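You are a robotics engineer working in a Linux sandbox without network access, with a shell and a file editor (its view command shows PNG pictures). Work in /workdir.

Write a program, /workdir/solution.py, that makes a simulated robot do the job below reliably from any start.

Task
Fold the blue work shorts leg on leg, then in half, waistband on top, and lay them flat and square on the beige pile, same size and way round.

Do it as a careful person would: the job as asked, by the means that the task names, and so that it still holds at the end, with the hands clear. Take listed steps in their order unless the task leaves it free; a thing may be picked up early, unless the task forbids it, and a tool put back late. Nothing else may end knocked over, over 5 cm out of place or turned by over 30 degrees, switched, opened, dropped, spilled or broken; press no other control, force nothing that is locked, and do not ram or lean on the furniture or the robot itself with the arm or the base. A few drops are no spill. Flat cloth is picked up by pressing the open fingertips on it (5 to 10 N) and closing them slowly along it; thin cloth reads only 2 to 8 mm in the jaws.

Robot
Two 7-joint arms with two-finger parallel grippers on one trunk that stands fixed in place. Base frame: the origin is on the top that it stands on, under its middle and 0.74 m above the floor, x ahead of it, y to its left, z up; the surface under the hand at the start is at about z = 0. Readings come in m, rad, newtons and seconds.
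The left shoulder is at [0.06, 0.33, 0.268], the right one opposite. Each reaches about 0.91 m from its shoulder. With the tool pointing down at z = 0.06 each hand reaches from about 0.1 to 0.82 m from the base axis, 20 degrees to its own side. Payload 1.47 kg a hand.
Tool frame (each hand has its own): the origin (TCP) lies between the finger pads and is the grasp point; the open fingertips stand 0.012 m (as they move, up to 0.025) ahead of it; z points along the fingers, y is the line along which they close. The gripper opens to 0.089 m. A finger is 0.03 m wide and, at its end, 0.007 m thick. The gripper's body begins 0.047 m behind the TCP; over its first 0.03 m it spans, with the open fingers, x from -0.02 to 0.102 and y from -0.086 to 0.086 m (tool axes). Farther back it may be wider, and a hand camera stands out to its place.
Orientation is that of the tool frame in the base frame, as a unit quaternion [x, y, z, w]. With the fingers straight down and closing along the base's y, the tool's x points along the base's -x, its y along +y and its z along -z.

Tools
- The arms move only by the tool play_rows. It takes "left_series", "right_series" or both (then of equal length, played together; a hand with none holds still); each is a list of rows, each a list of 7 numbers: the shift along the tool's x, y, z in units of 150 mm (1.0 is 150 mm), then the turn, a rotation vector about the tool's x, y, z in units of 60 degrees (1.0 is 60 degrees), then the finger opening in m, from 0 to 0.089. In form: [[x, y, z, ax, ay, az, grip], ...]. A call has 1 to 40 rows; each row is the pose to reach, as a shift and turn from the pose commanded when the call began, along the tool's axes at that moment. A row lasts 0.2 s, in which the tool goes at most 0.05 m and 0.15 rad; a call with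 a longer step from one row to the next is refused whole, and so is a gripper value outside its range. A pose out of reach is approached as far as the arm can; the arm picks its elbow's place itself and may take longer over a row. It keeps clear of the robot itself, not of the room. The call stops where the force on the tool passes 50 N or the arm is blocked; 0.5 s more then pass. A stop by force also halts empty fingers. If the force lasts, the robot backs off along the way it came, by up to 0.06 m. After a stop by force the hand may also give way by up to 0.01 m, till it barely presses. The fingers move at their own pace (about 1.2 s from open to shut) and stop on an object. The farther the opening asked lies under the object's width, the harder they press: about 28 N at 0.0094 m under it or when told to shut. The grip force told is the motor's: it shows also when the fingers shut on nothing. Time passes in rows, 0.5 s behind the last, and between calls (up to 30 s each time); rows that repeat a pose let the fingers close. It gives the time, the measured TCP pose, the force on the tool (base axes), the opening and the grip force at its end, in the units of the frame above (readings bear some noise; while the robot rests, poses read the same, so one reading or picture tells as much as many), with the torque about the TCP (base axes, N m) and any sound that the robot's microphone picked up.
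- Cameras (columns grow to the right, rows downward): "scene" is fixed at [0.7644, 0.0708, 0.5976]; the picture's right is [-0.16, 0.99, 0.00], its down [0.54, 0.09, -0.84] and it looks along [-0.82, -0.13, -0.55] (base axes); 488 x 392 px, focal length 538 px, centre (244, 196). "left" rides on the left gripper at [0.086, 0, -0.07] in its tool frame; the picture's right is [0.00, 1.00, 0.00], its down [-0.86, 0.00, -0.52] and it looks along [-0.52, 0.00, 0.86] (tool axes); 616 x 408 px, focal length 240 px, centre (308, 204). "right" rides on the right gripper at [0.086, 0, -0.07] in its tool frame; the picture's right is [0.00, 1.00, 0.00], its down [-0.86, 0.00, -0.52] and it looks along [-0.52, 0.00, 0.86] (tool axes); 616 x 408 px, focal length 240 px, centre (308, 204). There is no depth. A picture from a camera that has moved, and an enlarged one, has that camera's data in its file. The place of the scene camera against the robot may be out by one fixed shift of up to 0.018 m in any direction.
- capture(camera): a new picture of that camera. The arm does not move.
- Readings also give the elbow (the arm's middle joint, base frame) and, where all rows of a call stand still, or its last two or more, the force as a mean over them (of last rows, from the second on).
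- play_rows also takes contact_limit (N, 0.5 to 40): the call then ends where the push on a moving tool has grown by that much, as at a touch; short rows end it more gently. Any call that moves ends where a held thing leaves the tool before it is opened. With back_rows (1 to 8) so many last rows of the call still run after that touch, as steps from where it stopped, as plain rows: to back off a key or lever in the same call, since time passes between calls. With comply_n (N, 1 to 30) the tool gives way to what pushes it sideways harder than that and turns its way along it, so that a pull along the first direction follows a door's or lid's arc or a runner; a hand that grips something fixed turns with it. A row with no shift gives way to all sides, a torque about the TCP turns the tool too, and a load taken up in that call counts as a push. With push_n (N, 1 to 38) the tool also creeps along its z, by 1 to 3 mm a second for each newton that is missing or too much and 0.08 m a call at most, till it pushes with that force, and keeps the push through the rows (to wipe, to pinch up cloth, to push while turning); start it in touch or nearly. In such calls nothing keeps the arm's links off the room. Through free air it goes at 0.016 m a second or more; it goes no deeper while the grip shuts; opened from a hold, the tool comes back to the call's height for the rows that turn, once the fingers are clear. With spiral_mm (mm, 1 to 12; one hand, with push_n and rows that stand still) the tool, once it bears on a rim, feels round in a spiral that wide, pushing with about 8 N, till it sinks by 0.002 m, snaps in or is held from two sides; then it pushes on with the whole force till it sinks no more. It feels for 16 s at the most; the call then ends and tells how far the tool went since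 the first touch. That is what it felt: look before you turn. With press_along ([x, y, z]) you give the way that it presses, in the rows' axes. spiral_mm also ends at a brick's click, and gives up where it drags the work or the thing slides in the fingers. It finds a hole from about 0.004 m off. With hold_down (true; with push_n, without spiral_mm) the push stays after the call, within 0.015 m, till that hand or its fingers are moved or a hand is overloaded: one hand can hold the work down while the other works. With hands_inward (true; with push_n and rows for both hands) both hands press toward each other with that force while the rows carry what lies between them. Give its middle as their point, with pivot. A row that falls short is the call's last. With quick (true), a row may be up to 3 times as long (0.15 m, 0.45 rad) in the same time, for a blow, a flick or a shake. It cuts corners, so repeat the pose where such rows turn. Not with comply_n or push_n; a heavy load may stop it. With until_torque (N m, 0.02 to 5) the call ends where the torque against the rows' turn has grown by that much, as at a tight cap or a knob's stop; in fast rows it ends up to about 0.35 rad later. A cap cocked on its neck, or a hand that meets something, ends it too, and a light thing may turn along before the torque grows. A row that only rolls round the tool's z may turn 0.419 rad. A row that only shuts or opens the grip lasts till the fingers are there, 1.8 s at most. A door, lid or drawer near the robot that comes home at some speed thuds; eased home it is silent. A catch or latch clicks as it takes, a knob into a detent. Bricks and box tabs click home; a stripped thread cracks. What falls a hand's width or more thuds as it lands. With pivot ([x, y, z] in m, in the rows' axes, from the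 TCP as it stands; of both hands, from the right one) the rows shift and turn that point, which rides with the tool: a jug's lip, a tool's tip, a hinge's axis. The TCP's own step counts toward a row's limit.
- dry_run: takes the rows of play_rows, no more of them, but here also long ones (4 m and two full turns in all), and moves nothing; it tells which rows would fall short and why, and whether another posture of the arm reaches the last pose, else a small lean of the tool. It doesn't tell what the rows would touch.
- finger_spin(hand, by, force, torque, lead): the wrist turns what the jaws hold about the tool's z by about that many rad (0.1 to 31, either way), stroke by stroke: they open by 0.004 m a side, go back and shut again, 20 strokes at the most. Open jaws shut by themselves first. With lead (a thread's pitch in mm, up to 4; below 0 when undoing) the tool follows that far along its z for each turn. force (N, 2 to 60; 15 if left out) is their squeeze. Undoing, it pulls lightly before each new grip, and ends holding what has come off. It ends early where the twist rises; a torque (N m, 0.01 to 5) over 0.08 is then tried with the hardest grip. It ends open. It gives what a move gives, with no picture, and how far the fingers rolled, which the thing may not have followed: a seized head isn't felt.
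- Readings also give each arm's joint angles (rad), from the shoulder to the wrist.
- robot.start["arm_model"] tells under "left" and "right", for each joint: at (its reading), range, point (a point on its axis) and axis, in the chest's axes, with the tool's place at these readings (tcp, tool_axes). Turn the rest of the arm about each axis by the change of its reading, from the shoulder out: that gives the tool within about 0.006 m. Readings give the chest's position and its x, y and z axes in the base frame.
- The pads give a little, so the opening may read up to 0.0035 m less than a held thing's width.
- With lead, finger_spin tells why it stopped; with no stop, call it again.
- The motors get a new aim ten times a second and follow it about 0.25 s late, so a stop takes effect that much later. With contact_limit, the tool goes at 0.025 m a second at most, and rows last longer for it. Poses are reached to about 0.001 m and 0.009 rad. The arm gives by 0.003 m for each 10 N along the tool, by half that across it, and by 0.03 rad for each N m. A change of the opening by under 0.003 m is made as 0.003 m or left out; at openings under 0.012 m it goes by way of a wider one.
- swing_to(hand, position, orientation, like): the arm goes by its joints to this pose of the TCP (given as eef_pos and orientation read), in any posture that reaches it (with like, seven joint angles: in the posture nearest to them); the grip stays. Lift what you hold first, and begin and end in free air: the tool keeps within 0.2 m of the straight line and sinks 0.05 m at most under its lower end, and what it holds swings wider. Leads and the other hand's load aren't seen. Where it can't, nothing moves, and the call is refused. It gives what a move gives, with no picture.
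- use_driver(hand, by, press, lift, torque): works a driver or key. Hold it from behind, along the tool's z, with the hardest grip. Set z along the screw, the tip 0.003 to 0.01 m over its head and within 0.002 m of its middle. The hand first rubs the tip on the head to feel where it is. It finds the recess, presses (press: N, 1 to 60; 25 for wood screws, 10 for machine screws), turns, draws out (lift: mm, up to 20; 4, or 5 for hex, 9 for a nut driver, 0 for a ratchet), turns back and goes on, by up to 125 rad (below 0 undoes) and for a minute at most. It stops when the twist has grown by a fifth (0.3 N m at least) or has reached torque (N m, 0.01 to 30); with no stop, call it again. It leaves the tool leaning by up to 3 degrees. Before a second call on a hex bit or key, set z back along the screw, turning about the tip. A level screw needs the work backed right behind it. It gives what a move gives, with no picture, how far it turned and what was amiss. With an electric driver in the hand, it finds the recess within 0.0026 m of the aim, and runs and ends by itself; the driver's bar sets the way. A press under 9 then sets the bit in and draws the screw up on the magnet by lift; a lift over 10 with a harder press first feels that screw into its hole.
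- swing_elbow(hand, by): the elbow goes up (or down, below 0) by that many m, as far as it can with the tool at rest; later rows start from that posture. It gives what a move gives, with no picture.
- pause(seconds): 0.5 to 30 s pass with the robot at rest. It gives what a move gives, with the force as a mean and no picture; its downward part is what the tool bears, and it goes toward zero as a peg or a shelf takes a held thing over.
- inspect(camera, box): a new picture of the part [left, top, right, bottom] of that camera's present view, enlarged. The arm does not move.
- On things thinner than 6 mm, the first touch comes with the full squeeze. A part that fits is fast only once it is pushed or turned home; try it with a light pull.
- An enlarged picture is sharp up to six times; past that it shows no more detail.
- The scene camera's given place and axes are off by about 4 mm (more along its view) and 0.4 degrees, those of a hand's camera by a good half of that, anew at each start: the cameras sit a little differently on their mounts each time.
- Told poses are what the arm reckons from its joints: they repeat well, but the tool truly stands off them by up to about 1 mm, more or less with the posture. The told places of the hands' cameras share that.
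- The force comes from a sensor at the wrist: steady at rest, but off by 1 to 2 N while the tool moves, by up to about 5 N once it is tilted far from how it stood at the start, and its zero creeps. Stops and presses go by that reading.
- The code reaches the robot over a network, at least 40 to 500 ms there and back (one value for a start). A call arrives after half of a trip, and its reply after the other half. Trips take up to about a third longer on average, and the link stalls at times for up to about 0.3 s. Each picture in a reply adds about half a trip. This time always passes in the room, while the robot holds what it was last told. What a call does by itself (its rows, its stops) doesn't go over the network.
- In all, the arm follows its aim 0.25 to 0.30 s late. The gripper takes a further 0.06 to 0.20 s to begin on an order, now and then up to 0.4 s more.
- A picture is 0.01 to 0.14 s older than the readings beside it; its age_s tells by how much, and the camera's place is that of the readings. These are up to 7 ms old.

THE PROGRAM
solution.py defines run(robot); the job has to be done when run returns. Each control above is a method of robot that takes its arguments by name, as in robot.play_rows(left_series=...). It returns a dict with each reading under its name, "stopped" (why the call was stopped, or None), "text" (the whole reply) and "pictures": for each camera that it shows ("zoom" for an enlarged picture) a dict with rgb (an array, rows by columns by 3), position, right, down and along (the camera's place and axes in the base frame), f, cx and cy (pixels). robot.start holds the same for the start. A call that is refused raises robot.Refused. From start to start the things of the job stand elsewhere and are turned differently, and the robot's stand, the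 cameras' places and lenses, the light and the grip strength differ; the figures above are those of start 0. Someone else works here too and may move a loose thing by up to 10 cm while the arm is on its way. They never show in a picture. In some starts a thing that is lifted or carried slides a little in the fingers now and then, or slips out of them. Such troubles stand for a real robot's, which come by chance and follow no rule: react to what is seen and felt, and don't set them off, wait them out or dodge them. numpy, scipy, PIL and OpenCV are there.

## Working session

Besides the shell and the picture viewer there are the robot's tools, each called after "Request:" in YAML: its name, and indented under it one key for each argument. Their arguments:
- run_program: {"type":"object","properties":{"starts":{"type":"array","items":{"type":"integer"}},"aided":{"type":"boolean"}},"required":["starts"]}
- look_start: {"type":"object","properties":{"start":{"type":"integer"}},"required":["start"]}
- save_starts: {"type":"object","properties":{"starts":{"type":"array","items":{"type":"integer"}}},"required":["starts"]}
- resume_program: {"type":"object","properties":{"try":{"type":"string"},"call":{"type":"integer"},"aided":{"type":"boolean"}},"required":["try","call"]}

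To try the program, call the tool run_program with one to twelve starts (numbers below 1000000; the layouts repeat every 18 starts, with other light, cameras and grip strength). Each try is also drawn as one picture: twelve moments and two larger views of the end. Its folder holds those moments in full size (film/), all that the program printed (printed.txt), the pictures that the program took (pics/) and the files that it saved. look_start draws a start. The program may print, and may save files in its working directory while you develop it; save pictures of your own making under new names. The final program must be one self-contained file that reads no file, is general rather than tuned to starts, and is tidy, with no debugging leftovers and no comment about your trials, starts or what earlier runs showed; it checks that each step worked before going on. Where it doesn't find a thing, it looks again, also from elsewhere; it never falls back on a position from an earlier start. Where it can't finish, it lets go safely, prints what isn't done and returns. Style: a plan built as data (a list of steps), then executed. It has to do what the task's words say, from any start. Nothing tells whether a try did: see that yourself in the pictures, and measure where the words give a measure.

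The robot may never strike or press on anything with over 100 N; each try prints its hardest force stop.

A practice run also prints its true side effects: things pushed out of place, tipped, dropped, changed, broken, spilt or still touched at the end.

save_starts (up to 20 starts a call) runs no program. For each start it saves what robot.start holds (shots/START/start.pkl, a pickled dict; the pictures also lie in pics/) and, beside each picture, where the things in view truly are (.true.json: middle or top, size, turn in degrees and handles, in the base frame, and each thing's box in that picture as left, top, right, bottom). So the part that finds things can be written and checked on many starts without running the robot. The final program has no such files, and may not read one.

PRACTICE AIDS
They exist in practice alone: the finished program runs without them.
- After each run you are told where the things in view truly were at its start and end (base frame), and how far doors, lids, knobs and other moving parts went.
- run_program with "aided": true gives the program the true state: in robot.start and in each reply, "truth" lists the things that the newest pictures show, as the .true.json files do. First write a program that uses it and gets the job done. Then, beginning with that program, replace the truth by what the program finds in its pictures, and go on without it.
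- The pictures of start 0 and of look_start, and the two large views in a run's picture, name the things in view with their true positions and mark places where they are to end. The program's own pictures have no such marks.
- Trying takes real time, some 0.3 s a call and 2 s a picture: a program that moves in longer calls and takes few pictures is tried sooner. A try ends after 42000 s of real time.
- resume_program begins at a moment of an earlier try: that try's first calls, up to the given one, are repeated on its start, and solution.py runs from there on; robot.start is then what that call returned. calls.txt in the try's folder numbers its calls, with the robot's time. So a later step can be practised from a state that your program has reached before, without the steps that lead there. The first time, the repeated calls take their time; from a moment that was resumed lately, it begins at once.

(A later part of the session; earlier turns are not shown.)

```bash
cd /workdir; sed -n 1,330p dev/job.py
```

```text
from see import *

TIPS = 0.025
CAMERA = np.array([0.086, 0.0, -0.07])
HANG = 0.86
WAIST = SEAM[0, 1]
FLAT = np.r_[SEAM, [(LENGTH, 0.045), (CROTCH, 0.0), (LENGTH, -0.045)], SEAM[::-1] * [1, -1]]
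W_INSET = 0.007
W_TURN = (0.018, 0.02, 0.05, 0.035)
MOST_TROUBLES, MOST_SECONDS = 14, 1300


def handed(origin, angle):
    """A Frame whose second coordinate counts toward the left hand's side."""
    return Frame(origin, angle, 1.0 if math.cos(angle) > 0 else -1.0)


def inward(mask, tip):
    """The way from a corner into the cloth."""
    points = GRID[mask]
    near = points[np.linalg.norm(points - tip, axis=1) < 0.06]
    return unit((near if len(near) else points).mean(0) - tip)


class Job:
    def __init__(self, robot):
        self.rig = Rig(robot)
        self.arm = self.rig.arm
        self.held = set()
        self.pile = self.loose_corner = None
        self.picks = self.lays = 0

    def note(self, *a):
        pass

    # ------------------------------------------------------------ looking
    def view_pose(self, xy, height, pitch=0.28):
        """The pose that puts a hand's camera over a place, looking nearly straight down."""
        pose = np.r_[xy, height, pitch, 0.0, 0.0]
        pose[:3] -= matrix(pose) @ CAMERA
        return pose

    def pile_box(self):
        return Box(self.pile.at((FOLD / 2, 0.147)), self.pile.axis, (FOLD, 0.295))

    def pile_view(self):
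        return self.view_pose(self.pile_box().middle + [0.06, -0.03 * SIDE[self.near]], 0.47, 0.22)

    def find_pile(self):
        rig = self.rig
        for hand in HANDS:
            rig.tuck(hand)
        for x, y, height in ((0.43, 0.16, 0.57), (0.35, 0.21, 0.6), (0.52, 0.2, 0.5)):
            order = sorted(HANDS, key=lambda h: SIDE[h] * rig.where(h)[1])
            rig.swing_both({h: self.view_pose([x, y * SIDE[h]], height, 0.3) for h in order})
            self.pictures = {h: rig.picture(h) for h in HANDS}
            self.tone = {h: table_tone(p) for h, p in self.pictures.items()}
            self.table = find_table(self.pictures, self.tone)
            fits = [fit_outline(pile_mask(p, self.tone[h], self.table), FOLDED, (1.0, -1.0)) for h, p in self.pictures.items()]
            pile, misfit = min(fits, key=lambda fit: fit[1])
            if misfit < 0.012:
                return pile
        raise Trouble("the beige pile is not in view")

    def look_round(self):
        """Finds the table, the pile, the free part of the table and the shorts."""
        self.pile = self.find_pile()
        middle = self.pile_box().middle
        self.near = "left" if middle[1] > 0 else "right"
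        self.free = OTHER[self.near]
        k = int(np.argmax(self.table.size))
        along = [self.table.axis, left_of(self.table.axis)][k]
        along = along * np.sign(along @ (middle - self.table.middle))
        limit = along @ self.table.middle + self.table.size[k] / 2 - 0.08
        for arm in self.arm.values():
            arm.overhang = along, limit
        self.rig.tucked = {h for h in HANDS if limit - along @ self.arm[h].shoulder[:2] < 0.2}
        points = GRID[::8, ::8].reshape(-1, 2)
        points = points[(points[:, 0] > 0.3) & (abs(points[:, 1]) < 0.31)]
        room = np.minimum(self.table.inside(points), -self.pile_box().inside(points))
        self.spot = points[room > room.max() - 0.02].mean(0) + [0.04, 0.0]
        self.mask = cloth_mask(self.pictures[self.free], self.tone[self.free], self.table, 0.03)
        self.note("round", self.table.middle, self.table.size, self.pile.origin, self.pile.angle, self.pile.side, self.spot, along, limit, self.rig.tucked)
        self.rig.swing_both({self.near: self.pile_view()})

    def survey(self, about):
        """Lifts the empty hands and looks down on the shorts with one and on the pile with the other."""
        rig, near, free = self.rig, self.near, self.free
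        above = [np.clip(about[0] + 0.02, 0.35, 0.5), np.clip(about[1], -0.3, 0.3)]
        goals = {near: self.pile_view(), free: self.view_pose(above, 0.68)}
        goals[free][1] -= SIDE[near] * max(0.3 - SIDE[near] * (goals[near][1] - goals[free][1]), 0)
        low = {h: [rig.shifted(h, [0.0, 0.0, 0.14 - z])] for h in HANDS if (z := rig.where(h)[2]) < 0.13}
        if low:
            rig.move(low, 0.22)
        rig.swing_both(goals)
        self.pictures = {h: rig.picture(h) for h in (free, near)}
        self.beige = pile_mask(self.pictures[near], self.tone[near], self.table)
        pile, misfit = fit_outline(self.beige, FOLDED, (self.pile.side,))
        if misfit < 0.006:
            self.pile = pile
        ground = np.interp(self.pile_box().inside(GRID), [-0.06, 0.0], [0.0, PILE_TOP])
        self.mask = cloth_mask(self.pictures[free], self.tone[free], self.table, ground + 0.008)
        self.note("survey", area(self.mask), self.pile.origin, self.pile.angle, misfit)

    def find_shorts(self):
        for shift in ((0.0, 0.0), (0.15, 0.2), (0.15, -0.2)):
            self.survey(self.spot + shift)
            if area(self.mask) > 0.01:
                return
        raise Trouble("the blue shorts are not in view")

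    def find_hips(self):
        hips, misfit = fit_outline(self.mask, HIPS)
        self.note("hips", misfit, hips and (hips.origin, hips.angle))
        if misfit > 0.018 or abs(hips.axis[0]) < 0.4:
            raise Trouble("the waistband does not lie flat")
        return handed(hips.origin, hips.angle)

    def waist_corner(self, frame, side):
        """Where the waistband ends on that side of a Frame, in the Frame's coordinates."""
        local = frame.local(GRID[self.mask])
        local = local[np.linalg.norm(local - (0.0, side * WAIST), axis=1) < 0.055]
        if not len(local):
            raise Trouble("an end of the waistband is tucked in")
        corner = local[np.argmax(local @ [-1.0, side])]
        self.note("corner", corner)
        return corner

    def edges(self, frame, along):
        """Between which second coordinates of a Frame the cloth lies at that distance from the waist."""
        local = frame.local(GRID[self.mask])
        across = local[abs(local[:, 0] - along) < 0.012, 1]
        if len(across) < 100:
            raise Trouble("the legs are not where they were laid")
        return np.percentile(across, [0.5, 99.5])

    # ------------------------------------------------------------ grasping
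    def reach(self, hand, point):
        return np.linalg.norm(np.asarray(point)[..., :2] - self.arm[hand].shoulder[:2], axis=-1)

    def span(self):
        return np.linalg.norm(self.rig.where("left")[:3] - self.rig.where("right")[:3])

    def closing(self, hand, point, way):
        """The point, and the easier of the two yaws at which the fingers close along that way there."""
        bearing = self.arm[hand].bearing(point)
        return point, bearing + wrap(2 * (heading(way) + math.pi / 2 - bearing)) / 2

    def floor(self, point):
        return PILE_TOP if self.pile_box().inside(point) > -0.03 else 0.0

    def pinch(self, spots, width=0.05, above=0.007, force=7):
        """Presses open fingertips on the cloth and closes them along it, again if they catch nothing.

        spots: hand -> (point, yaw)."""
        rig, ways = self.rig, {}
        for hand, (point, yaw) in spots.items():
            rig.grip[hand] = width
            ways[hand] = [self.arm[hand].pose([*point, z + self.floor(point)], yaw) for z in (0.1, TIPS + above)]
        rig.move({h: w[:1] for h, w in ways.items()}, 0.45)
        for attempt in range(3):
            rig.move({h: w[1:] for h, w in ways.items()}, 0.15)
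            widths = [width] * 3 + list(np.linspace(width, 0.014, round(width / 0.012))) + [0.0]
            rig.play({h: [rig.where(h)] * len(widths) for h in ways}, {h: widths for h in ways}, push_n=force + attempt)
            self.note("pinch", {h: (rig.read(h, "eef_pos"), rig.read(h, "wrist_force"), 1000 * rig.read(h, "width")) for h in spots})
            self.held |= set(ways)
            ways = {h: w for h, w in ways.items() if not 0.001 < rig.read(h, "width") < 0.03}
            if not ways:
                return
            width = min(width + 0.01, OPEN)
            self.release(ways, width)
        self.release(spots)
        raise Trouble("the pinch did not catch the cloth")

    def check_hold(self):
        if any(self.rig.read(h, "width") < 0.001 for h in self.held):
            raise Trouble("the cloth slipped out")

    def release(self, hands, width=0.05, stroke=None):
        """Opens the fingers; a level stroke then flattens what stood up between them."""
        self.held -= set(hands)
        self.rig.set_grips({h: width for h in hands})
        if stroke is not None:
            self.rig.move({h: [self.rig.shifted(h, [*stroke, 0.0])] for h in hands}, 0.1)

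    # ------------------------------------------------------------ unfolding in the air
    def hang_pose(self, hand):
        shoulder = self.arm[hand].shoulder[:2]
        out = self.spot - shoulder
        return self.arm[hand].pose([*(shoulder + unit(out) * np.clip(np.linalg.norm(out), 0.36, 0.6)), HANG])

    def side_pose(self, hand, point, lean=1.35):
        """Fingers nearly level and pointing at the other arm's side, with the camera under them."""
        return np.r_[point[:2], max(point[2], 0.17), 0.0, -SIDE[hand] * lean, SIDE[hand] * math.pi / 2]

    def pick_up(self):
        """Lifts the shorts by a corner known to be loose, or else by a broad outlying lobe, another one each time."""
        if area(self.mask) < 0.01:
            self.find_shorts()
        depth = depth_map(self.mask)
        if self.loose_corner is not None:
            points = GRID[depth > min(0.012, 0.6 * depth.max())]
            score = -np.linalg.norm(points - self.loose_corner, axis=1)
        else:
            points = GRID[depth > min(0.02 if self.picks else 0.036, 0.6 * depth.max())]
            out = points - GRID[self.mask].mean(0)
            score = np.linalg.norm(out, axis=1) + 0.3 * min(self.picks, 1) * out @ toward(2.4 * self.picks)
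        self.loose_corner, self.picks = None, self.picks + 1
        score -= 5 * np.maximum(0.04 - self.table.inside(points), 0)
        score -= 5 * np.max([np.maximum(r + 0.07 - np.linalg.norm(points - c, axis=1), 0) for c, r in POSTS], axis=0)
        score -= 5 * np.maximum(0.165 - np.linalg.norm(points - MAST, axis=1), 0)
        scores = {h: score - 5 * np.maximum(abs(self.reach(h, points) - 0.44) - 0.26, 0) - 0.15 * (h == self.near) for h in HANDS}
        hand = max(HANDS, key=lambda h: scores[h].max())
        point = points[scores[hand].argmax()]
        self.rig.make_room(hand, point)
        self.rig.swing_both({hand: self.arm[hand].pose([*point, 0.2])})
        self.pinch({hand: (point, self.arm[hand].bearing(point))}, 0.05, 0.015)
        self.hoist(hand)

    def hoist(self, hand):
        up, top = self.rig.where(hand), self.hang_pose(hand)
        up[2] = max(up[2], 0.22)
        self.rig.make_room(hand, top)
        self.rig.move({hand: [up, self.arm[hand].pose([*top[:2], max(0.5, up[2])]), top]}, 0.3, ease=True)
        self.check_hold()

    def find_tip(self, hand, height):
        """The lowest point of the hanging cloth, carved out of side views of the free hand's camera."""
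        rig, top = self.rig, self.rig.where(OTHER[hand])
        axis = top[:2] + 0.02 * top[3:5]
        voxels = np.stack(np.meshgrid(*(np.arange(c - 0.17, c + 0.17, 0.005) for c in axis),
                                      np.arange(0.08, top[2] - 0.25, 0.005), indexing="ij"), -1).astype(np.float32)
        seen, empty = np.zeros(voxels.shape[:3], int), np.zeros(voxels.shape[:3], bool)

        def carve():
            picture = rig.picture(hand)
            state = np.pad(silhouette(picture, self.tone[hand]), 1)
            pixels = np.rint(project(picture, voxels)).astype(int) + 1
            state = state[np.clip(pixels[..., 1], 0, len(state) - 1), np.clip(pixels[..., 0], 0, state.shape[1] - 1)]
            seen[state > 0] += 1
            empty[state < 0] = True

        def lowest():
            solid = largest((seen >= 2) & ~empty)
            if solid.sum() < 100:
                return None
            bottom = np.flatnonzero(solid.any((0, 1)))[0]
            labels = ndi.label(solid[..., bottom:bottom + 6])[0]
            tip = labels == np.bincount(labels[..., 0][labels[..., 0] > 0]).argmax()
            return np.r_[voxels[..., bottom:bottom + 6, :][tip].mean(0)[:2], voxels[0, 0, bottom, 2]]

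        rig.grip[hand] = OPEN
        for shift in (0.19, -0.06):
            rig.move({hand: [self.side_pose(hand, [axis[0] + shift, axis[1] + 0.25 * SIDE[hand], height], 1.25)]}, 0.4)
            carve()
        tip = lowest()
        self.note("tip1", tip)
        if tip is None:
            return None
        rig.move({hand: [self.side_pose(hand, [tip[0], axis[1] + 0.25 * SIDE[hand], tip[2] + 0.03]),
                         self.side_pose(hand, tip + [0.0, 0.14 * SIDE[hand], 0.02])]}, 0.3)
        carve()
        return lowest()

    def take_lowest(self, hand, height):
        """Brings the jaws up round the lowest point of the hanging cloth and shuts them. Tells whether they hold."""
        rig, side = self.rig, SIDE[hand]
        tip = self.find_tip(hand, height)
        self.note("tip2", tip)
        if tip is None:
            return False
        way = ((0.08, -0.025), (-0.008, -0.025), (-0.008, 0.021))
        rig.move({hand: [self.side_pose(hand, tip + [0.0, y * side, z]) for y, z in way]}, 0.15)
        rig.set_grips({hand: 0.0})
        self.note("took", 1000 * rig.read(hand, "width"))
        if rig.read(hand, "width") > 0.001:
            self.held.add(hand)
            return True
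        rig.grip[hand] = OPEN
        rig.move({hand: [self.side_pose(hand, tip + [0.0, 0.22 * side, 0.03])]}, 0.3)
        return False

    def hand_over(self, hand):
        """The hands change places round a wheel, which keeps the cloth from winding on the fingers or whipping:
        the one with the lowest corner goes up, and the other comes down and lets go."""
        other, low, top = OTHER[hand], self.rig.where(hand), self.hang_pose(hand)
        radius = min(self.span() / 2 - 0.035, 0.24)
        first, last = (low[:3] + self.rig.where(other)[:3]) / 2, top[:3] - [0.0, 0.0, radius]
        rising, sinking = [], []
        for share in (0.25, 0.5, 0.75):
            out, down = math.sin(math.pi * share), math.cos(math.pi * share)
            hub = first + share * (last - first) + [0.08 * out, 0.0, 0.0]
            spoke = radius * np.array([0.35 * out, 0.93 * out * SIDE[hand], -down])
            rising.append(np.r_[hub + spoke, low[3:] + share * (top[3:] - low[3:])])
            sinking.append(self.arm[other].pose(hub - spoke))
        end = self.side_pose(other, last - [-0.03, 0.15 * SIDE[hand], radius - 0.02], 0.9)
        sinking[-1][3:] = (sinking[-2][3:] + end[3:]) / 2
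        self.rig.move({hand: [*rising, top], other: [*sinking, end]}, 0.27, ease=True)
        self.check_hold()
        self.release([other], OPEN)

    def hang_by_hems(self):
        """Takes the lowest corner again and again until the hands hold the two corners that are farthest apart."""
        if not self.held:
            self.pick_up()
        height, misses = 0.4, 0
        for _ in range(7):
            self.check_hold()
            holder, = self.held
            self.taker = OTHER[holder]
            if self.take_lowest(self.taker, height):
                self.note("span", self.span())
                if self.span() > 0.605:
                    return
                self.hand_over(self.taker)
                height = 0.33
            else:
                misses += 1
                top = self.rig.where(holder)
                top[5] = self.arm[holder].bearing(top) + (1.1, -1.1, 0.0)[misses % 3 - 1]
                self.rig.move({holder: [top]}, 0.15, ease=True)
        self.release(set(self.held), OPEN)
        raise Trouble("the hem corners were not found")

    # ------------------------------------------------------------ laying out
    def place(self, about, half, body, spots):
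        """Where to lay cloth held 2 * half wide so that it trails roughly along the heading about: on the table, off
        the pile and the robot, and with some spots in reach. A spot is a place on the cloth, the hands that will go
        there, and how much it matters that it is on the table and that it is clear of the pile."""
        best, pile = (-np.inf, None), self.pile_box()
```

```bash
cd /workdir; sed -n 331,602p dev/job.py; cat dev/exp.py dev/variants.py
```

```text
        origins = GRID[::6, ::6].reshape(-1, 2)
        origins = origins[(origins[:, 0] > 0.1) & (origins[:, 0] < 0.66) & (abs(origins[:, 1]) < 0.4)]
        track = [((along, SIDE[h] * half), [h], 0, 0) for h in HANDS for along in (0.0, 0.15)]
        for turn in np.radians(np.arange(-50, 51, 5)):
            turned = handed(np.zeros(2), about + turn)
            cloth = origins[:, None] + turned.at(body)
            posts = np.min([np.linalg.norm(cloth - c, axis=-1) - r for c, r in POSTS], axis=0)
            score = (0.7 * (self.table.inside(cloth) > 0) - 3.0 * (pile.inside(cloth) > -0.01) - 8.0 * (posts < 0.02)).mean(1)
            for local, hands, weight, clear in spots + track:
                point = origins + turned.at(local)
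                on_pile = pile.inside(point)
                score -= weight * np.maximum(0.05 - self.table.inside(point), 0)
                score -= clear * np.maximum(0.06 - abs(on_pile), 0.04 * (on_pile > 0))
                for hand in hands:
                    out = self.reach(hand, point)
                    nearest = np.interp(SIDE[hand] * point[:, 1], [-0.12, 0.05], [0.21, 0.12])
                    faults = [0.18 - out, out - (0.68 if weight else 0.76), nearest - point[:, 0], 0.1 * (0.22 - out)]
                    score -= 10 * np.maximum(faults, 0).sum(0)
            for hand in HANDS:
                score -= 2 * np.maximum(self.reach(hand, origins + turned.at((0.38, SIDE[hand] * half))) - 0.7, 0)
            score -= 0.2 * abs(turn)
            if score.max() > best[0]:
                best = (score.max(), handed(origins[score.argmax()], about + turn))
        self.note("place", best[0], best[1].origin, best[1].angle)
        return best[1]

    def pair(self, frame, along, half, height):
        """Poses for both hands on a level line across a handed Frame, each turned to that line as in self.turns."""
        return {h: self.arm[h].pose([*frame.at((along, SIDE[h] * half)), height], heading(frame.across) + self.turns[h])
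                for h in HANDS}

    def keep_turns(self):
        line = heading(self.rig.where("left")[:2] - self.rig.where("right")[:2])
        self.turns = {h: self.rig.where(h)[5] - line for h in HANDS}

    def move_pairs(self, pairs, speed):
        self.rig.move({h: [p[h] for p in pairs] for h in HANDS}, speed, ease=True)
        self.check_hold()

    def tension(self, frame):
        return (self.rig.read("right", "wrist_force") - self.rig.read("left", "wrist_force"))[:2] @ frame.across / 2

    def stretch(self, frame, along, half, height, most):
        """Parts the hands until the cloth between them is taut; gives half their distance."""
        while half < most and self.tension(frame) < 2.5:
            half += 0.01 if self.tension(frame) < 0.9 else 0.005
            self.rig.move({h: [p] for h, p in self.pair(frame, along, half, height).items()}, 0.1)
            self.check_hold()
            self.note("stretch", half, self.tension(frame))
        return half - 0.002 * max(self.tension(frame) - 2.5, 0)

    def lay(self, frame, half, depth):
        """Draws the cloth that hangs depth deep between the hands onto the table, so that it trails along frame."""

        def in_reach(along):
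            points = {h: frame.at((along, SIDE[h] * half)) for h in HANDS}
            return all(0.12 < self.reach(h, p) < 0.74 and p[0] > 0.135 for h, p in points.items())

        start = next(filter(in_reach, np.arange(depth + 0.08, 0.25, -0.01)), 0.25)
        end = max(self.floor(frame.at((along, side * half))) for along in (-0.03, 0.0, 0.05) for side in (-1, 1)) + TIPS + 0.012
        way = ((start - 0.04, min(start - 0.1, depth)), (0.12, end + 0.055), (0.0, end))
        self.move_pairs([self.pair(frame, start, half, depth + 0.05)], 0.25)
        self.move_pairs([self.pair(frame, along, half, height) for along, height in way], 0.2)

    def spread_by_hems(self):
        body = fill(np.array([(0, 0.32), (0.36, 0.17), (0.36, -0.17), (0, -0.32)]))
        spots = [((0.35, s * 0.17), [h], 8, 8) for h, s in SIDE.items()] + [((0, s * 0.3), [], 1, 1) for s in (-1, 1)]
        frame = self.place(0.0, 0.32, body, spots)
        half = self.span() / 2 - 0.03
        self.turns = {h: 0.8 * SIDE[h] - math.pi / 2 for h in HANDS}
        goal = self.pair(frame, 0.24, half - 0.02, 0.46)
        via = {h: goal[h] + np.array([2, 2, 1, 2, 2, 2]) / 4 * (self.rig.where(h) - goal[h]) for h in HANDS}
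        self.move_pairs([via, goal, self.pair(frame, 0.24, half, 0.46)], 0.3)
        half = self.stretch(frame, 0.24, half, 0.46, 0.37) - 0.003
        self.lay(frame, half, 0.38)
        self.release(HANDS)
        self.loose_corner = frame.at((0.0, SIDE[self.taker] * half))
        self.survey(frame.at((0.2, 0)))
        self.find_hips()
        self.loose_corner, self.lays = None, 0

    def lay_by_waist(self):
        """Lifts the shorts by the side seams at the waistband and lays them down the same way round as the pile."""
        rig, hips = self.rig, self.find_hips()
        self.lays += 1
        points = {h: hips.at(self.waist_corner(hips, s) + (0.02, -W_INSET * s)) for h, s in SIDE.items()}
        self.pinch({h: self.closing(h, p, hips.axis) for h, p in points.items()}, 0.055)
        self.keep_turns()
        seams = np.sign(self.pile.across[1])
        self.mover = mover = "right" if seams > 0 else "left"
        spots = [((0.0, -0.17), [mover], 8, 8), ((0.0, 0.17), [mover], 6, 6), ((0.2, -0.26), [mover], 4, 4),
                 ((0.4, 0.27), [mover], 0, 6), ((0.24, 0.0), [mover], 8, 8), ((0.24, 0.25), [OTHER[mover]], 12, 12)]
        frame = self.place(0.0 if self.pile.axis[0] > 0 else math.pi, 0.18, fill(FLAT) - (0.025, 0.0),
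                           [((s, w * seams), *needs) for (s, w), *needs in spots])
        half, height = self.span() / 2 - 0.012, LENGTH + 0.07
        up, goal = {h: rig.shifted(h, [0.0, 0.0, 0.08]) for h in HANDS}, self.pair(frame, 0.2, half, height)
        via = {h: self.arm[h].pose([*(goal[h][:2] + up[h][:2]) / 2, 0.65 * height], (goal[h][5] + up[h][5]) / 2) for h in HANDS}
        self.move_pairs([up, via, goal], 0.25)
        half = self.stretch(frame, 0.2, half, height, 0.22)
        self.note("hang")
        self.lay(frame, half, LENGTH)
        self.release(HANDS, stroke=-0.04 * frame.axis)
        self.survey(frame.at((0.15, 0)))
        hips = self.find_hips()
        body = hips.at(fill(FLAT))
        covered = lookup(depth_map(self.mask), body[self.table.inside(body) > 0.02]) > -0.015
        self.note("covered", covered.mean(), self.edges(hips, 0.25))
        if covered.mean() < 0.965 - 0.015 * self.lays:
            raise Trouble("the legs do not lie flat")
        self.shorts = Frame(hips.origin, hips.angle, self.pile.side)

    # ------------------------------------------------------------ folding
    def turn_over(self, point, way, end, end_way, width=0.05, stroke=0.035):
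        """Pinches a corner at point and takes it over in an arc to end; the ways lead from the corner into the cloth."""
        rig, hand = self.rig, self.mover
        rig.make_room(hand, end)
        self.pinch({hand: self.closing(hand, point, way)}, width)
        start = rig.where(hand)
        turn = wrap(2 * (heading(end_way) - heading(way))) / 2
        if abs(start[5] + turn - self.arm[hand].bearing(end)) > 2.2:
            turn -= math.copysign(math.pi, turn)
        radius = np.linalg.norm(end - start[:2]) / 2
        slack = -0.1 * self.shorts.local(end)[0] * self.shorts.axis
        path = []
        for share in np.linspace(0, 1, 9)[1:]:
            rise = math.sin(math.pi * share)
            over = start[:2] + (end - start[:2]) * (1 - math.cos(math.pi * share)) / 2 + rise * slack
            height = TIPS + 0.018 + 0.8 * radius * rise + share * self.floor(end - (stroke + 0.01) * end_way)
            path.append(self.arm[hand].pose([*over, height], start[5] + share * turn))
        rig.move({hand: path}, 0.15, ease=True)
        self.check_hold()
        self.release([hand], stroke=-stroke * end_way)
        self.survey(self.shorts.at((0.15, 0)))

    def fold_legs(self):
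        """Turns one half over like a page: first its end of the waistband, then its hem."""
        shorts, way = self.shorts, self.shorts.across
        start, end = (self.waist_corner(shorts, side) for side in (-1, 1))
        point = shorts.at(start + (0.016, W_TURN[0]))
        if self.reach(self.mover, point) < 0.25:
            # So near its shoulder the hand leans, and only fingers that close round the shoulder both touch the table.
            round_shoulder = left_of(toward(self.arm[self.mover].bearing(point)))
            way = round_shoulder * np.sign(round_shoulder @ way)
        mirrored = way - 2 * (way @ shorts.across) * shorts.across
        self.turn_over(point, way, shorts.at((start[0] + 0.011, min(end[1], WAIST) - W_TURN[0])) + W_TURN[1] * mirrored, mirrored, *W_TURN[2:])

        seam = shorts.at(trace(SEAM))
        along = min(shorts.local(seam[self.table.inside(seam) > 0.03])[:, 0].max(), 0.38)
        hem = SEAM[-1] + (0.0, (self.edges(shorts, along)[1] - np.interp(along, *SEAM.T)) * LENGTH / along)
        lower_edge = shorts.at((FOLD, self.edges(shorts, FOLD - 0.01)[1]))
        points = GRID[self.mask]
        tip = points[np.argmin(shorts.local(points) @ [0.15, 1.0])]
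        way, end_way = inward(self.mask, tip), -unit(shorts.axis + shorts.across)
        self.note("hem", shorts.local(tip), hem, shorts.local(lower_edge))
        self.turn_over(tip + 0.02 * way, way, shorts.at(hem - (0.032, 0.017)), end_way)

        strip, misfit = fit_outline(self.mask, STRIP, (shorts.side,), shorts)
        self.note("strip", misfit, strip and (shorts.local(strip.origin), strip.angle - shorts.angle))
        if misfit > 0.008:
            raise Trouble("the legs do not lie on each other")
        if abs(shorts.local(strip.at(STRIP)) - STRIP).max() > 0.025:
            self.shorts = strip
        self.lower_edge = lower_edge

    def fold_onto_pile(self):
        """Lifts the shorts at the line of the fold, so that both halves hang together, and lays them on the pile."""
        shorts, pile, line = self.shorts, self.pile, FOLD - 0.004
        crease, seam = self.edges(shorts, line)
        both_legs = min(seam, shorts.local(self.lower_edge)[1], 2 * crease + 0.545 - seam)
        self.note("edges", crease, seam, shorts.local(self.lower_edge), both_legs)
        grips = np.array([crease + 0.02, both_legs - 0.032])
        here = handed(shorts.at((line, grips.mean())), shorts.angle)
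        there = handed(pile.at((0.0, grips.mean())), pile.angle)
        half = np.ptp(grips) / 2

        def twist(hand):
            return max(abs(wrap(heading(SIDE[hand] * f.across) - self.arm[hand].bearing(f.at((along, SIDE[hand] * half)))))
                       for f, along in ((here, 0.0), (there, 0.0), (there, line)))

        # The cameras would meet between the hands, so the hand that can do it more easily turns its camera outward.
        spots = {h: self.closing(h, here.at((0.0, s * half)), here.axis) for h, s in SIDE.items()}
        turned = min(HANDS, key=twist)
        spots[turned] = spots[turned][0], heading(SIDE[turned] * here.across)
        self.pinch(spots, 0.075, 0.011, 9)
        self.keep_turns()
        top = PILE_TOP + TIPS
        self.move_pairs([self.pair(here, 0.0, half, top + line + 0.04)], 0.15)
        self.note("hang", self.tension(here))
        self.move_pairs([self.pair(there, -0.035, half, top + line + 0.03)], 0.15)
        self.note("there", self.tension(there))
        way = ((0.01, line - 0.03), (FOLD - 0.07, 0.06), (FOLD - 0.03, 0.018))
        self.move_pairs([self.pair(there, along, half, top + height) for along, height in way], 0.12)
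        self.release(HANDS)

    def check_result(self):
        """Compares the outline of the folded shorts with the place and the outline of the pile."""
        self.survey(self.spot)
        mask = cloth_mask(self.pictures[self.near], self.tone[self.near], self.table, PILE_TOP + 0.012)
        misfit = fit_outline(mask, FOLDED, (self.pile.side,), self.pile)[1]
        self.note("fit", misfit, area(mask), area(self.beige))
        if misfit > 0.012 or area(self.beige) > 0.012:
            raise Trouble("the shorts do not lie folded on the pile")
        edges = np.percentile(self.pile.local(GRID[mask]), [0.2, 99.8], axis=0) - [(0.0, 0.0), (0.27, 0.3)]
        self.note("result", edges.T.ravel())
        if abs(edges).max() > 0.02:
            raise Trouble(f"an edge of the shorts is {100 * abs(edges).max():.1f} cm off the pile's")

    # ------------------------------------------------------------ after trouble
    def recover(self):
        """Gets from any state to one from which a step of the plan can begin, and gives that step."""
        self.rig.duck()
        if self.pile is None:
            return Job.look_round
        kept = {h for h in self.held if self.rig.read(h, "width") > 0.001}
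        if len(kept) == 2:
            kept = {max(HANDS, key=lambda h: self.rig.where(h)[2] - 0.1 * (h == self.near))}
        if len(kept) < 2:
            self.release(set(HANDS) - kept, OPEN)
        if kept:
            self.hoist(*kept)
            return Job.hang_by_hems
        self.find_shorts()
        with suppress(Trouble):
            hips = self.find_hips()
            for side in (-1, 1):
                self.waist_corner(hips, side)
            if self.lays < 3:
                return Job.lay_by_waist
        return Job.hang_by_hems

    def let_go(self):
        """Lowers what is held over the free part of the table, opens the hands and lifts them."""
        with suppress(Trouble, self.rig.robot.Refused):
            if self.held:
                self.rig.move({h: [self.arm[h].pose([*self.spot + (0.0, 0.15 * SIDE[h]), 0.15])] for h in self.held}, 0.2)
        with suppress(Trouble, self.rig.robot.Refused):
            self.release(HANDS, OPEN)
            self.rig.move({h: [np.r_[(p := self.rig.where(h))[:2], max(p[2], 0.25), p[3:]]] for h in HANDS}, 0.2)


PLAN = [
    ("find the pile and the shorts", Job.look_round),
    ("unfold the shorts in the air", Job.hang_by_hems),
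    ("spread them with the waistband flat", Job.spread_by_hems),
    ("lay them flat by the waistband", Job.lay_by_waist),
    ("fold leg on leg", Job.fold_legs),
    ("fold them in half and lay them on the pile", Job.fold_onto_pile),
    ("check that they lie square on the pile", Job.check_result),
]


def run(robot):
    job, actions = Job(robot), [action for _, action in PLAN]
    step, troubles, troubled = 0, 0, False
    while step < len(PLAN):
        try:
            if troubled:
                job.note("==", "recover")
                step, troubled = actions.index(job.recover()), False
            print(f"{job.rig.reading['t']:.0f} s: {PLAN[step][0]}")
            job.note("==", actions[step].__name__)
            actions[step](job)
            step += 1
        except (Trouble, robot.Refused) as trouble:
            print(f"trouble: {trouble}")
            job.note("TROUBLE", trouble)
            troubles, troubled = troubles + (5 if "blocked" in str(trouble) else 1), True
            if troubles > MOST_TROUBLES or job.rig.reading["t"] > MOST_SECONDS:
                job.let_go()
                print("Not done: " + "; ".join(name for name, _ in PLAN[step:]))
                return
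    print("Done: the shorts lie folded on the pile.")
import job as J
from job import *
from dbg import *
import glob, time
RESUME = None
exec(open("/workdir/dev/variants.py").read())
TAGS = dict(look_round="round", hang_by_hems="hang", spread_by_hems="wide", lay_by_waist="waist", fold_legs="legs", fold_onto_pile="pile", check_result="pile", recover="recover")
def note(self, *a):
    spy = self.rig.robot
    if a[0] == "==": spy.tag = TAGS.get(a[1], a[1])
    spy.log(*a)
    if a[0] == "hang": self.rig.picture("scene")
    if a[0] == "survey" and getattr(spy, "n", None):
        d = {k: v for k, v in self.__dict__.items() if k not in ("rig", "arm", "pictures")}
        d["rig"] = {k: v for k, v in self.rig.__dict__.items() if k != "robot"}
        pickle.dump(d, open(f"state{spy.n:03d}.pk", "wb"))
Job.note = note
def load(spy, run, call):
    d = pickle.load(open(f"/workdir/runs/{run}/state{call:03d}.pk", "rb"))
    job, rig = Job.__new__(Job), Rig.__new__(Rig)
    rig.__dict__.update(d.pop("rig")); rig.robot = spy
    job.__dict__.update(loose_corner=None); job.__dict__.update(d); job.rig, job.arm = rig, rig.arm
    spy.n, spy.last = call, rig.reading
    return job
def run(robot, dry=False):
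    if dry != "mock" and "t" not in robot.start: robot.start["t"] = 0
    spy = robot if dry == "mock" else Spy(robot)
    J.MOST_SECONDS = LIMIT; t0 = time.time()
    try:
        for f in sorted(glob.glob(f"/workdir/dev/queue/{START}_*.py")) if dry != "mock" else ():
            try: os.rename(f, f + ".done")
            except OSError: continue
            text = open(f + ".done").read(); spy.log("trial", f, time.ctime(), "\n" + text)
            exec(text, dict(globals(), spy=spy)); break
        else: J.run(spy)
    except Exception: spy.log(traceback.format_exc()); print(traceback.format_exc())
    spy.log("end", time.ctime(), time.time() - t0, spy.truth)
LIMIT = 250
J.W_TURN = (0.018, 0.02, 0.05, 0.055) if START in (169, 198, 204) else (0.012, 0.012, 0.04, 0.045)
```

```bash
cd /workdir; for s in 169 198 203 204 206; do ls runs/018_start$s/*.png | tail -2; done; cat dev/zoom.py; cat /tmp/elb.py; cat dev/mockrun.py
```

```text
runs/018_start169/s118_right_pile.png
runs/018_start169/s119_left_pile.png
runs/018_start198/s096_left_pile.png
runs/018_start198/s097_right_pile.png
runs/018_start203/s106_right_pile.png
runs/018_start203/s107_left_pile.png
runs/018_start204/s214_right_pile.png
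runs/018_start204/s215_left_pile.png
runs/018_start206/s143_right_pile.png
runs/018_start206/s144_left_pile.png
import sys,glob,pickle,json; sys.path.insert(0,'/workdir/dev')
from see import *
# usage: zoom.py height half cols file... : top views about the cloth, in the pile's true frame when it lies on the pile
z,half,cols=float(sys.argv[1]),float(sys.argv[2]),int(sys.argv[3]); ims=[]; N=int(min(650,1950/cols))
for f in sum((sorted(glob.glob('/workdir/runs/'+g+'*.pkl')) for g in sys.argv[4:]),[]):
    p=pickle.load(open(f,'rb')); d=f.rsplit('/',1)[0]
    truth=list(p.get('truth') or [])
    for g in sorted(glob.glob(d+'/s*.pkl'))[::-1]:
        if any('beige' in t['name'] for t in truth) and any('blue' in t['name'] for t in truth): break
        if g<=f or z>0.02: truth+=pickle.load(open(g,'rb')).get('truth') or []
    P=[t for t in truth if 'beige' in t['name'] and t['centre'][2]>0.02]; B=[t for t in truth if 'blue' in t['name']]
    if z>0.02 and not P: P=[t for g in glob.glob(f"/workdir/shots/{int(d.split('start')[1].split('_')[0])%18}/pics/*.true.json") for t in json.load(open(g))['things'] if 'beige' in t['name'] and t['centre'][2]>0.02]
    if z>0.02: F=Frame(P[0]['centre'][:2],math.radians(P[0]['yaw']-90))
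    elif B: F=Frame(B[0]['centre'][:2],0.0)
    else:
        W=colours(p)[0]; m=largest(from_above(p,W,z)<-0.45); F=Frame(GRID[m].mean(0),0.0)
    r=2*half/N; u=half-r*np.arange(N); W=F.at(np.stack(np.meshgrid(u,u,indexing='ij'),-1))
    px=project(p,np.dstack([W,np.full(W.shape[:2],z)])).astype(np.float32)
    im=cv2.remap(np.asarray(p['rgb']),px,None,cv2.INTER_CUBIC); im=np.clip(im*(210/np.percentile(im[...,2],90)),0,255).astype(np.uint8)
    pix=lambda q:((half-F.local(np.array(q)))/r)[...,::-1].astype(np.int32)
    if z>0.02: cv2.polylines(im,[pix(F.at(np.array([[1,1],[1,-1],[-1,-1],[-1,1]])*[0.139,0.1585]))],True,(255,0,0),1)
    if B:
        for c,n in zip(B[0]['own_corners']+[B[0]['neck']],'HHWWN'): cv2.circle(im,tuple(map(int,pix(c))),2,(255,0,0),-1); cv2.putText(im,n,tuple(map(int,pix(c))),0,0.5,(255,255,0),1)
        if z>0.02: cv2.polylines(im,[pix(B[0]['corners'])],True,(0,255,0),1); print(f,'corners',np.round(F.local(np.array(B[0]['corners'])),3).tolist(),'top',B[0]['top_z'],'open',B[0]['lies_open'],[k for k in B[0]])
    cv2.putText(im,f.split('runs/')[1][:-4],(4,16),0,0.5,(255,0,0),2); ims.append(im)
ims+=[0*ims[0]]*(-len(ims)%cols)
cv2.imwrite('/tmp/m.png',np.vstack([np.hstack(ims[i:i+cols]) for i in range(0,len(ims),cols)])[...,::-1])
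import sys,glob,pickle,re; sys.path.insert(0,'/workdir/dev')
from job import *
np.set_printoptions(precision=3,suppress=True,linewidth=200)
A=Arm(pickle.load(open('/workdir/shots/169/start.pkl','rb')),'left')
def rows(f):
    L=open(f).read().split('\n')
    for i,l in enumerate(L):
        m=re.search(r' l p\[([^\]]*)\] F\S+ \S+ \S+ w\S+ q\[([^\]]*)\]',l)
        if m: yield l.split()[0],l.split()[3],np.array(m[2].split(),float),'left forearm leant' in L[i+1] and 'blocked' in l
seen=set()
for f in sorted(glob.glob('/workdir/runs/0*/log.txt')):
    n=int(f.split('start')[1].split('/')[0].split('_')[0])
    if n%18 not in (7,11): continue
    for c,name,q,hit in rows(f):
        tcp,tool,P,X=A.forward(q); a=X[3]
        ext=P[3,1]+0.08*abs(a[1])+0.03*math.sqrt(1-a[1]**2)
        key=(tuple(np.round(q[:4],1)),hit)
        if (hit or ext>0.345) and key not in seen:
            seen.add(key); print(f[14:27],c,name[:9],'HIT' if hit else '   ',q[:4],'el',P[3],'wr',P[4],'a4',a,'ext %.3f'%ext,'sw %.2f'%A.swivel(q))
"""runs exp.py on the kinematic stand-in, with ideal outcomes"""
import sys, glob, json, pickle
sys.path.insert(0, "/workdir/dev"); sys.path.insert(0, "/tmp")
import exp, job as J
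from exp import *
from kin import Mock
from t2 import report
TABLES = {0: (0.29, -0.175, 0), 1: (0.25, 0.11, 0), 16: (0.25, 0.11, 0), 2: (0.265, 0.115, -45), 14: (0.265, 0.115, -45), 7: (0.2, -0.13, 0), 11: (0.2, -0.13, 0), 4: (0.25, 0.015, 0), 5: (0.25, 0.015, 0), 10: (0.25, 0.015, 0)}
def setup(layout):
    m = Mock(layout); m.last = {"t": 0}; m.truth = None
    m.log = lambda *a: (print("   ", *a) if a[0] in ("round", "place", "TROUBLE") or "Traceback" in str(a[0]) else None)
    th = [t for f in glob.glob(f"/workdir/shots/{layout if layout != 12 else 3}/pics/*.true.json") for t in json.load(open(f))["things"]]
    pile = [t for t in th if "beige" in t["name"] and t["centre"][2] > 0.02][0]; heap = [t for t in th if "blue" in t["name"]][0]
    x, y, a = TABLES.get(layout, (0.25, -0.085, 0))
    J.table_tone = lambda p: (0, 150)
    J.find_table = lambda *k: Box([x, y], toward(math.radians(a)), [0.7, 1.1])
    table = J.find_table()
    Rig.picture = lambda s, c: None
    def paint(P):
        im = np.zeros(GRID.shape[:2], np.uint8); cv2.fillPoly(im, [((P - GRID[0, 0]) / CELL)[:, ::-1].astype(np.int32)], 1); return (im > 0) & (table.inside(GRID) > 0.004)
    ang = math.radians(pile["yaw"] - 90); PF = Frame(Frame(pile["centre"][:2], ang).at((-0.135, -0.154)), ang)
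    J.pile_mask = lambda *k: paint(PF.at(FOLDED)) & (m.tag != "pile")
    state = {"n": 0}
    place = Job.__dict__.get("place0") or Job.place; Job.place0 = place
    def pl(s, *k): state["frame"] = place(s, *k); state["job"] = s; return state["frame"]
    Job.place = pl
    def shape():
        t = m.tag
        if t in ("round", "recover"): return np.array(heap["centre"][:2]) + [[0.1, 0.1], [0.1, -0.1], [-0.1, -0.1], [-0.1, 0.1]]
        f = state["frame"]
        if t == "wide": return f.at(np.r_[[0.36, 0] - SEAM[:6] * [1, -1], [(0, 0.32), (0.07, 0), (0, -0.32)], [0.36, 0] - SEAM[5::-1]])
        if t == "waist": return f.at(FLAT - [0.018, 0])
        if t == "pile": return PF.at(FOLDED)
        f = state["job"].shorts; state["n"] += 1
        if state["n"] == 1: return f.at(np.r_[FLAT[:9], [(0.44, -0.1), (0.25, -0.25), (0.12, 0.0), (0, 0)]])
        return f.at(np.r_[FLAT[:9], [(0, 0)]])
    J.cloth_mask = lambda *k: paint(shape())
    def find_tip(s, hand, height):
        top = s.rig.where(OTHER[hand]); axis = top[:2]; tip = np.r_[axis + [0.04, 0.04], top[2] - (0.66 if state.setdefault("tips", []).append(1) or len(state["tips"]) > int(__import__("os").environ.get("N", 1)) else 0.55)]
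        for shift in (0.19, -0.06): s.rig.move({hand: [s.side_pose(hand, [axis[0] + shift, axis[1] + 0.25 * SIDE[hand], height], 1.25)]}, 0.4)
        s.rig.move({hand: [s.side_pose(hand, [tip[0], axis[1] + 0.25 * SIDE[hand], tip[2] + 0.02], 1.4), s.side_pose(hand, tip + [0.0, 0.14 * SIDE[hand], 0.0])]}, 0.3)
        return tip
    Job.find_tip = find_tip
    Job.tension = lambda s, f: 3.0 * (s.span() > (0.63 if m.tag == "wide" else 0.34))
    return m
def detail(m):
    import os
    h = os.environ.get("H")
    if not h: return
    arm = Arm(m.start, h); last = None
    for tag, t, q, err in m.trace[::int(os.environ.get("S", 3))]:
        if h not in err or tag not in os.environ.get("T", tag): continue
        tcp, tool, P, A = arm.forward(q[h]); L = arm.links(q[h]); hi = L[L[:, 2] > 0.535]
        print(f"{tag} {t:5.1f} tcp{np.round(tcp,2)} el{np.round(P[3],2)} wr{np.round(P[4],2)} y{(hi[:,1]*SIDE[h]).max() if len(hi) else 0:5.2f} sw{arm.swivel(q[h]):5.2f} q{np.round(q[h],1)} e{err[h][0]:.3f}")
if __name__ == "__main__":
    for layout in map(int, sys.argv[1:]):
        print("LAYOUT", layout); m = setup(layout); exp.START = layout + 18; exp.run(m, "mock"); report(m); detail(m); print(getattr(m, "swings", []))
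```

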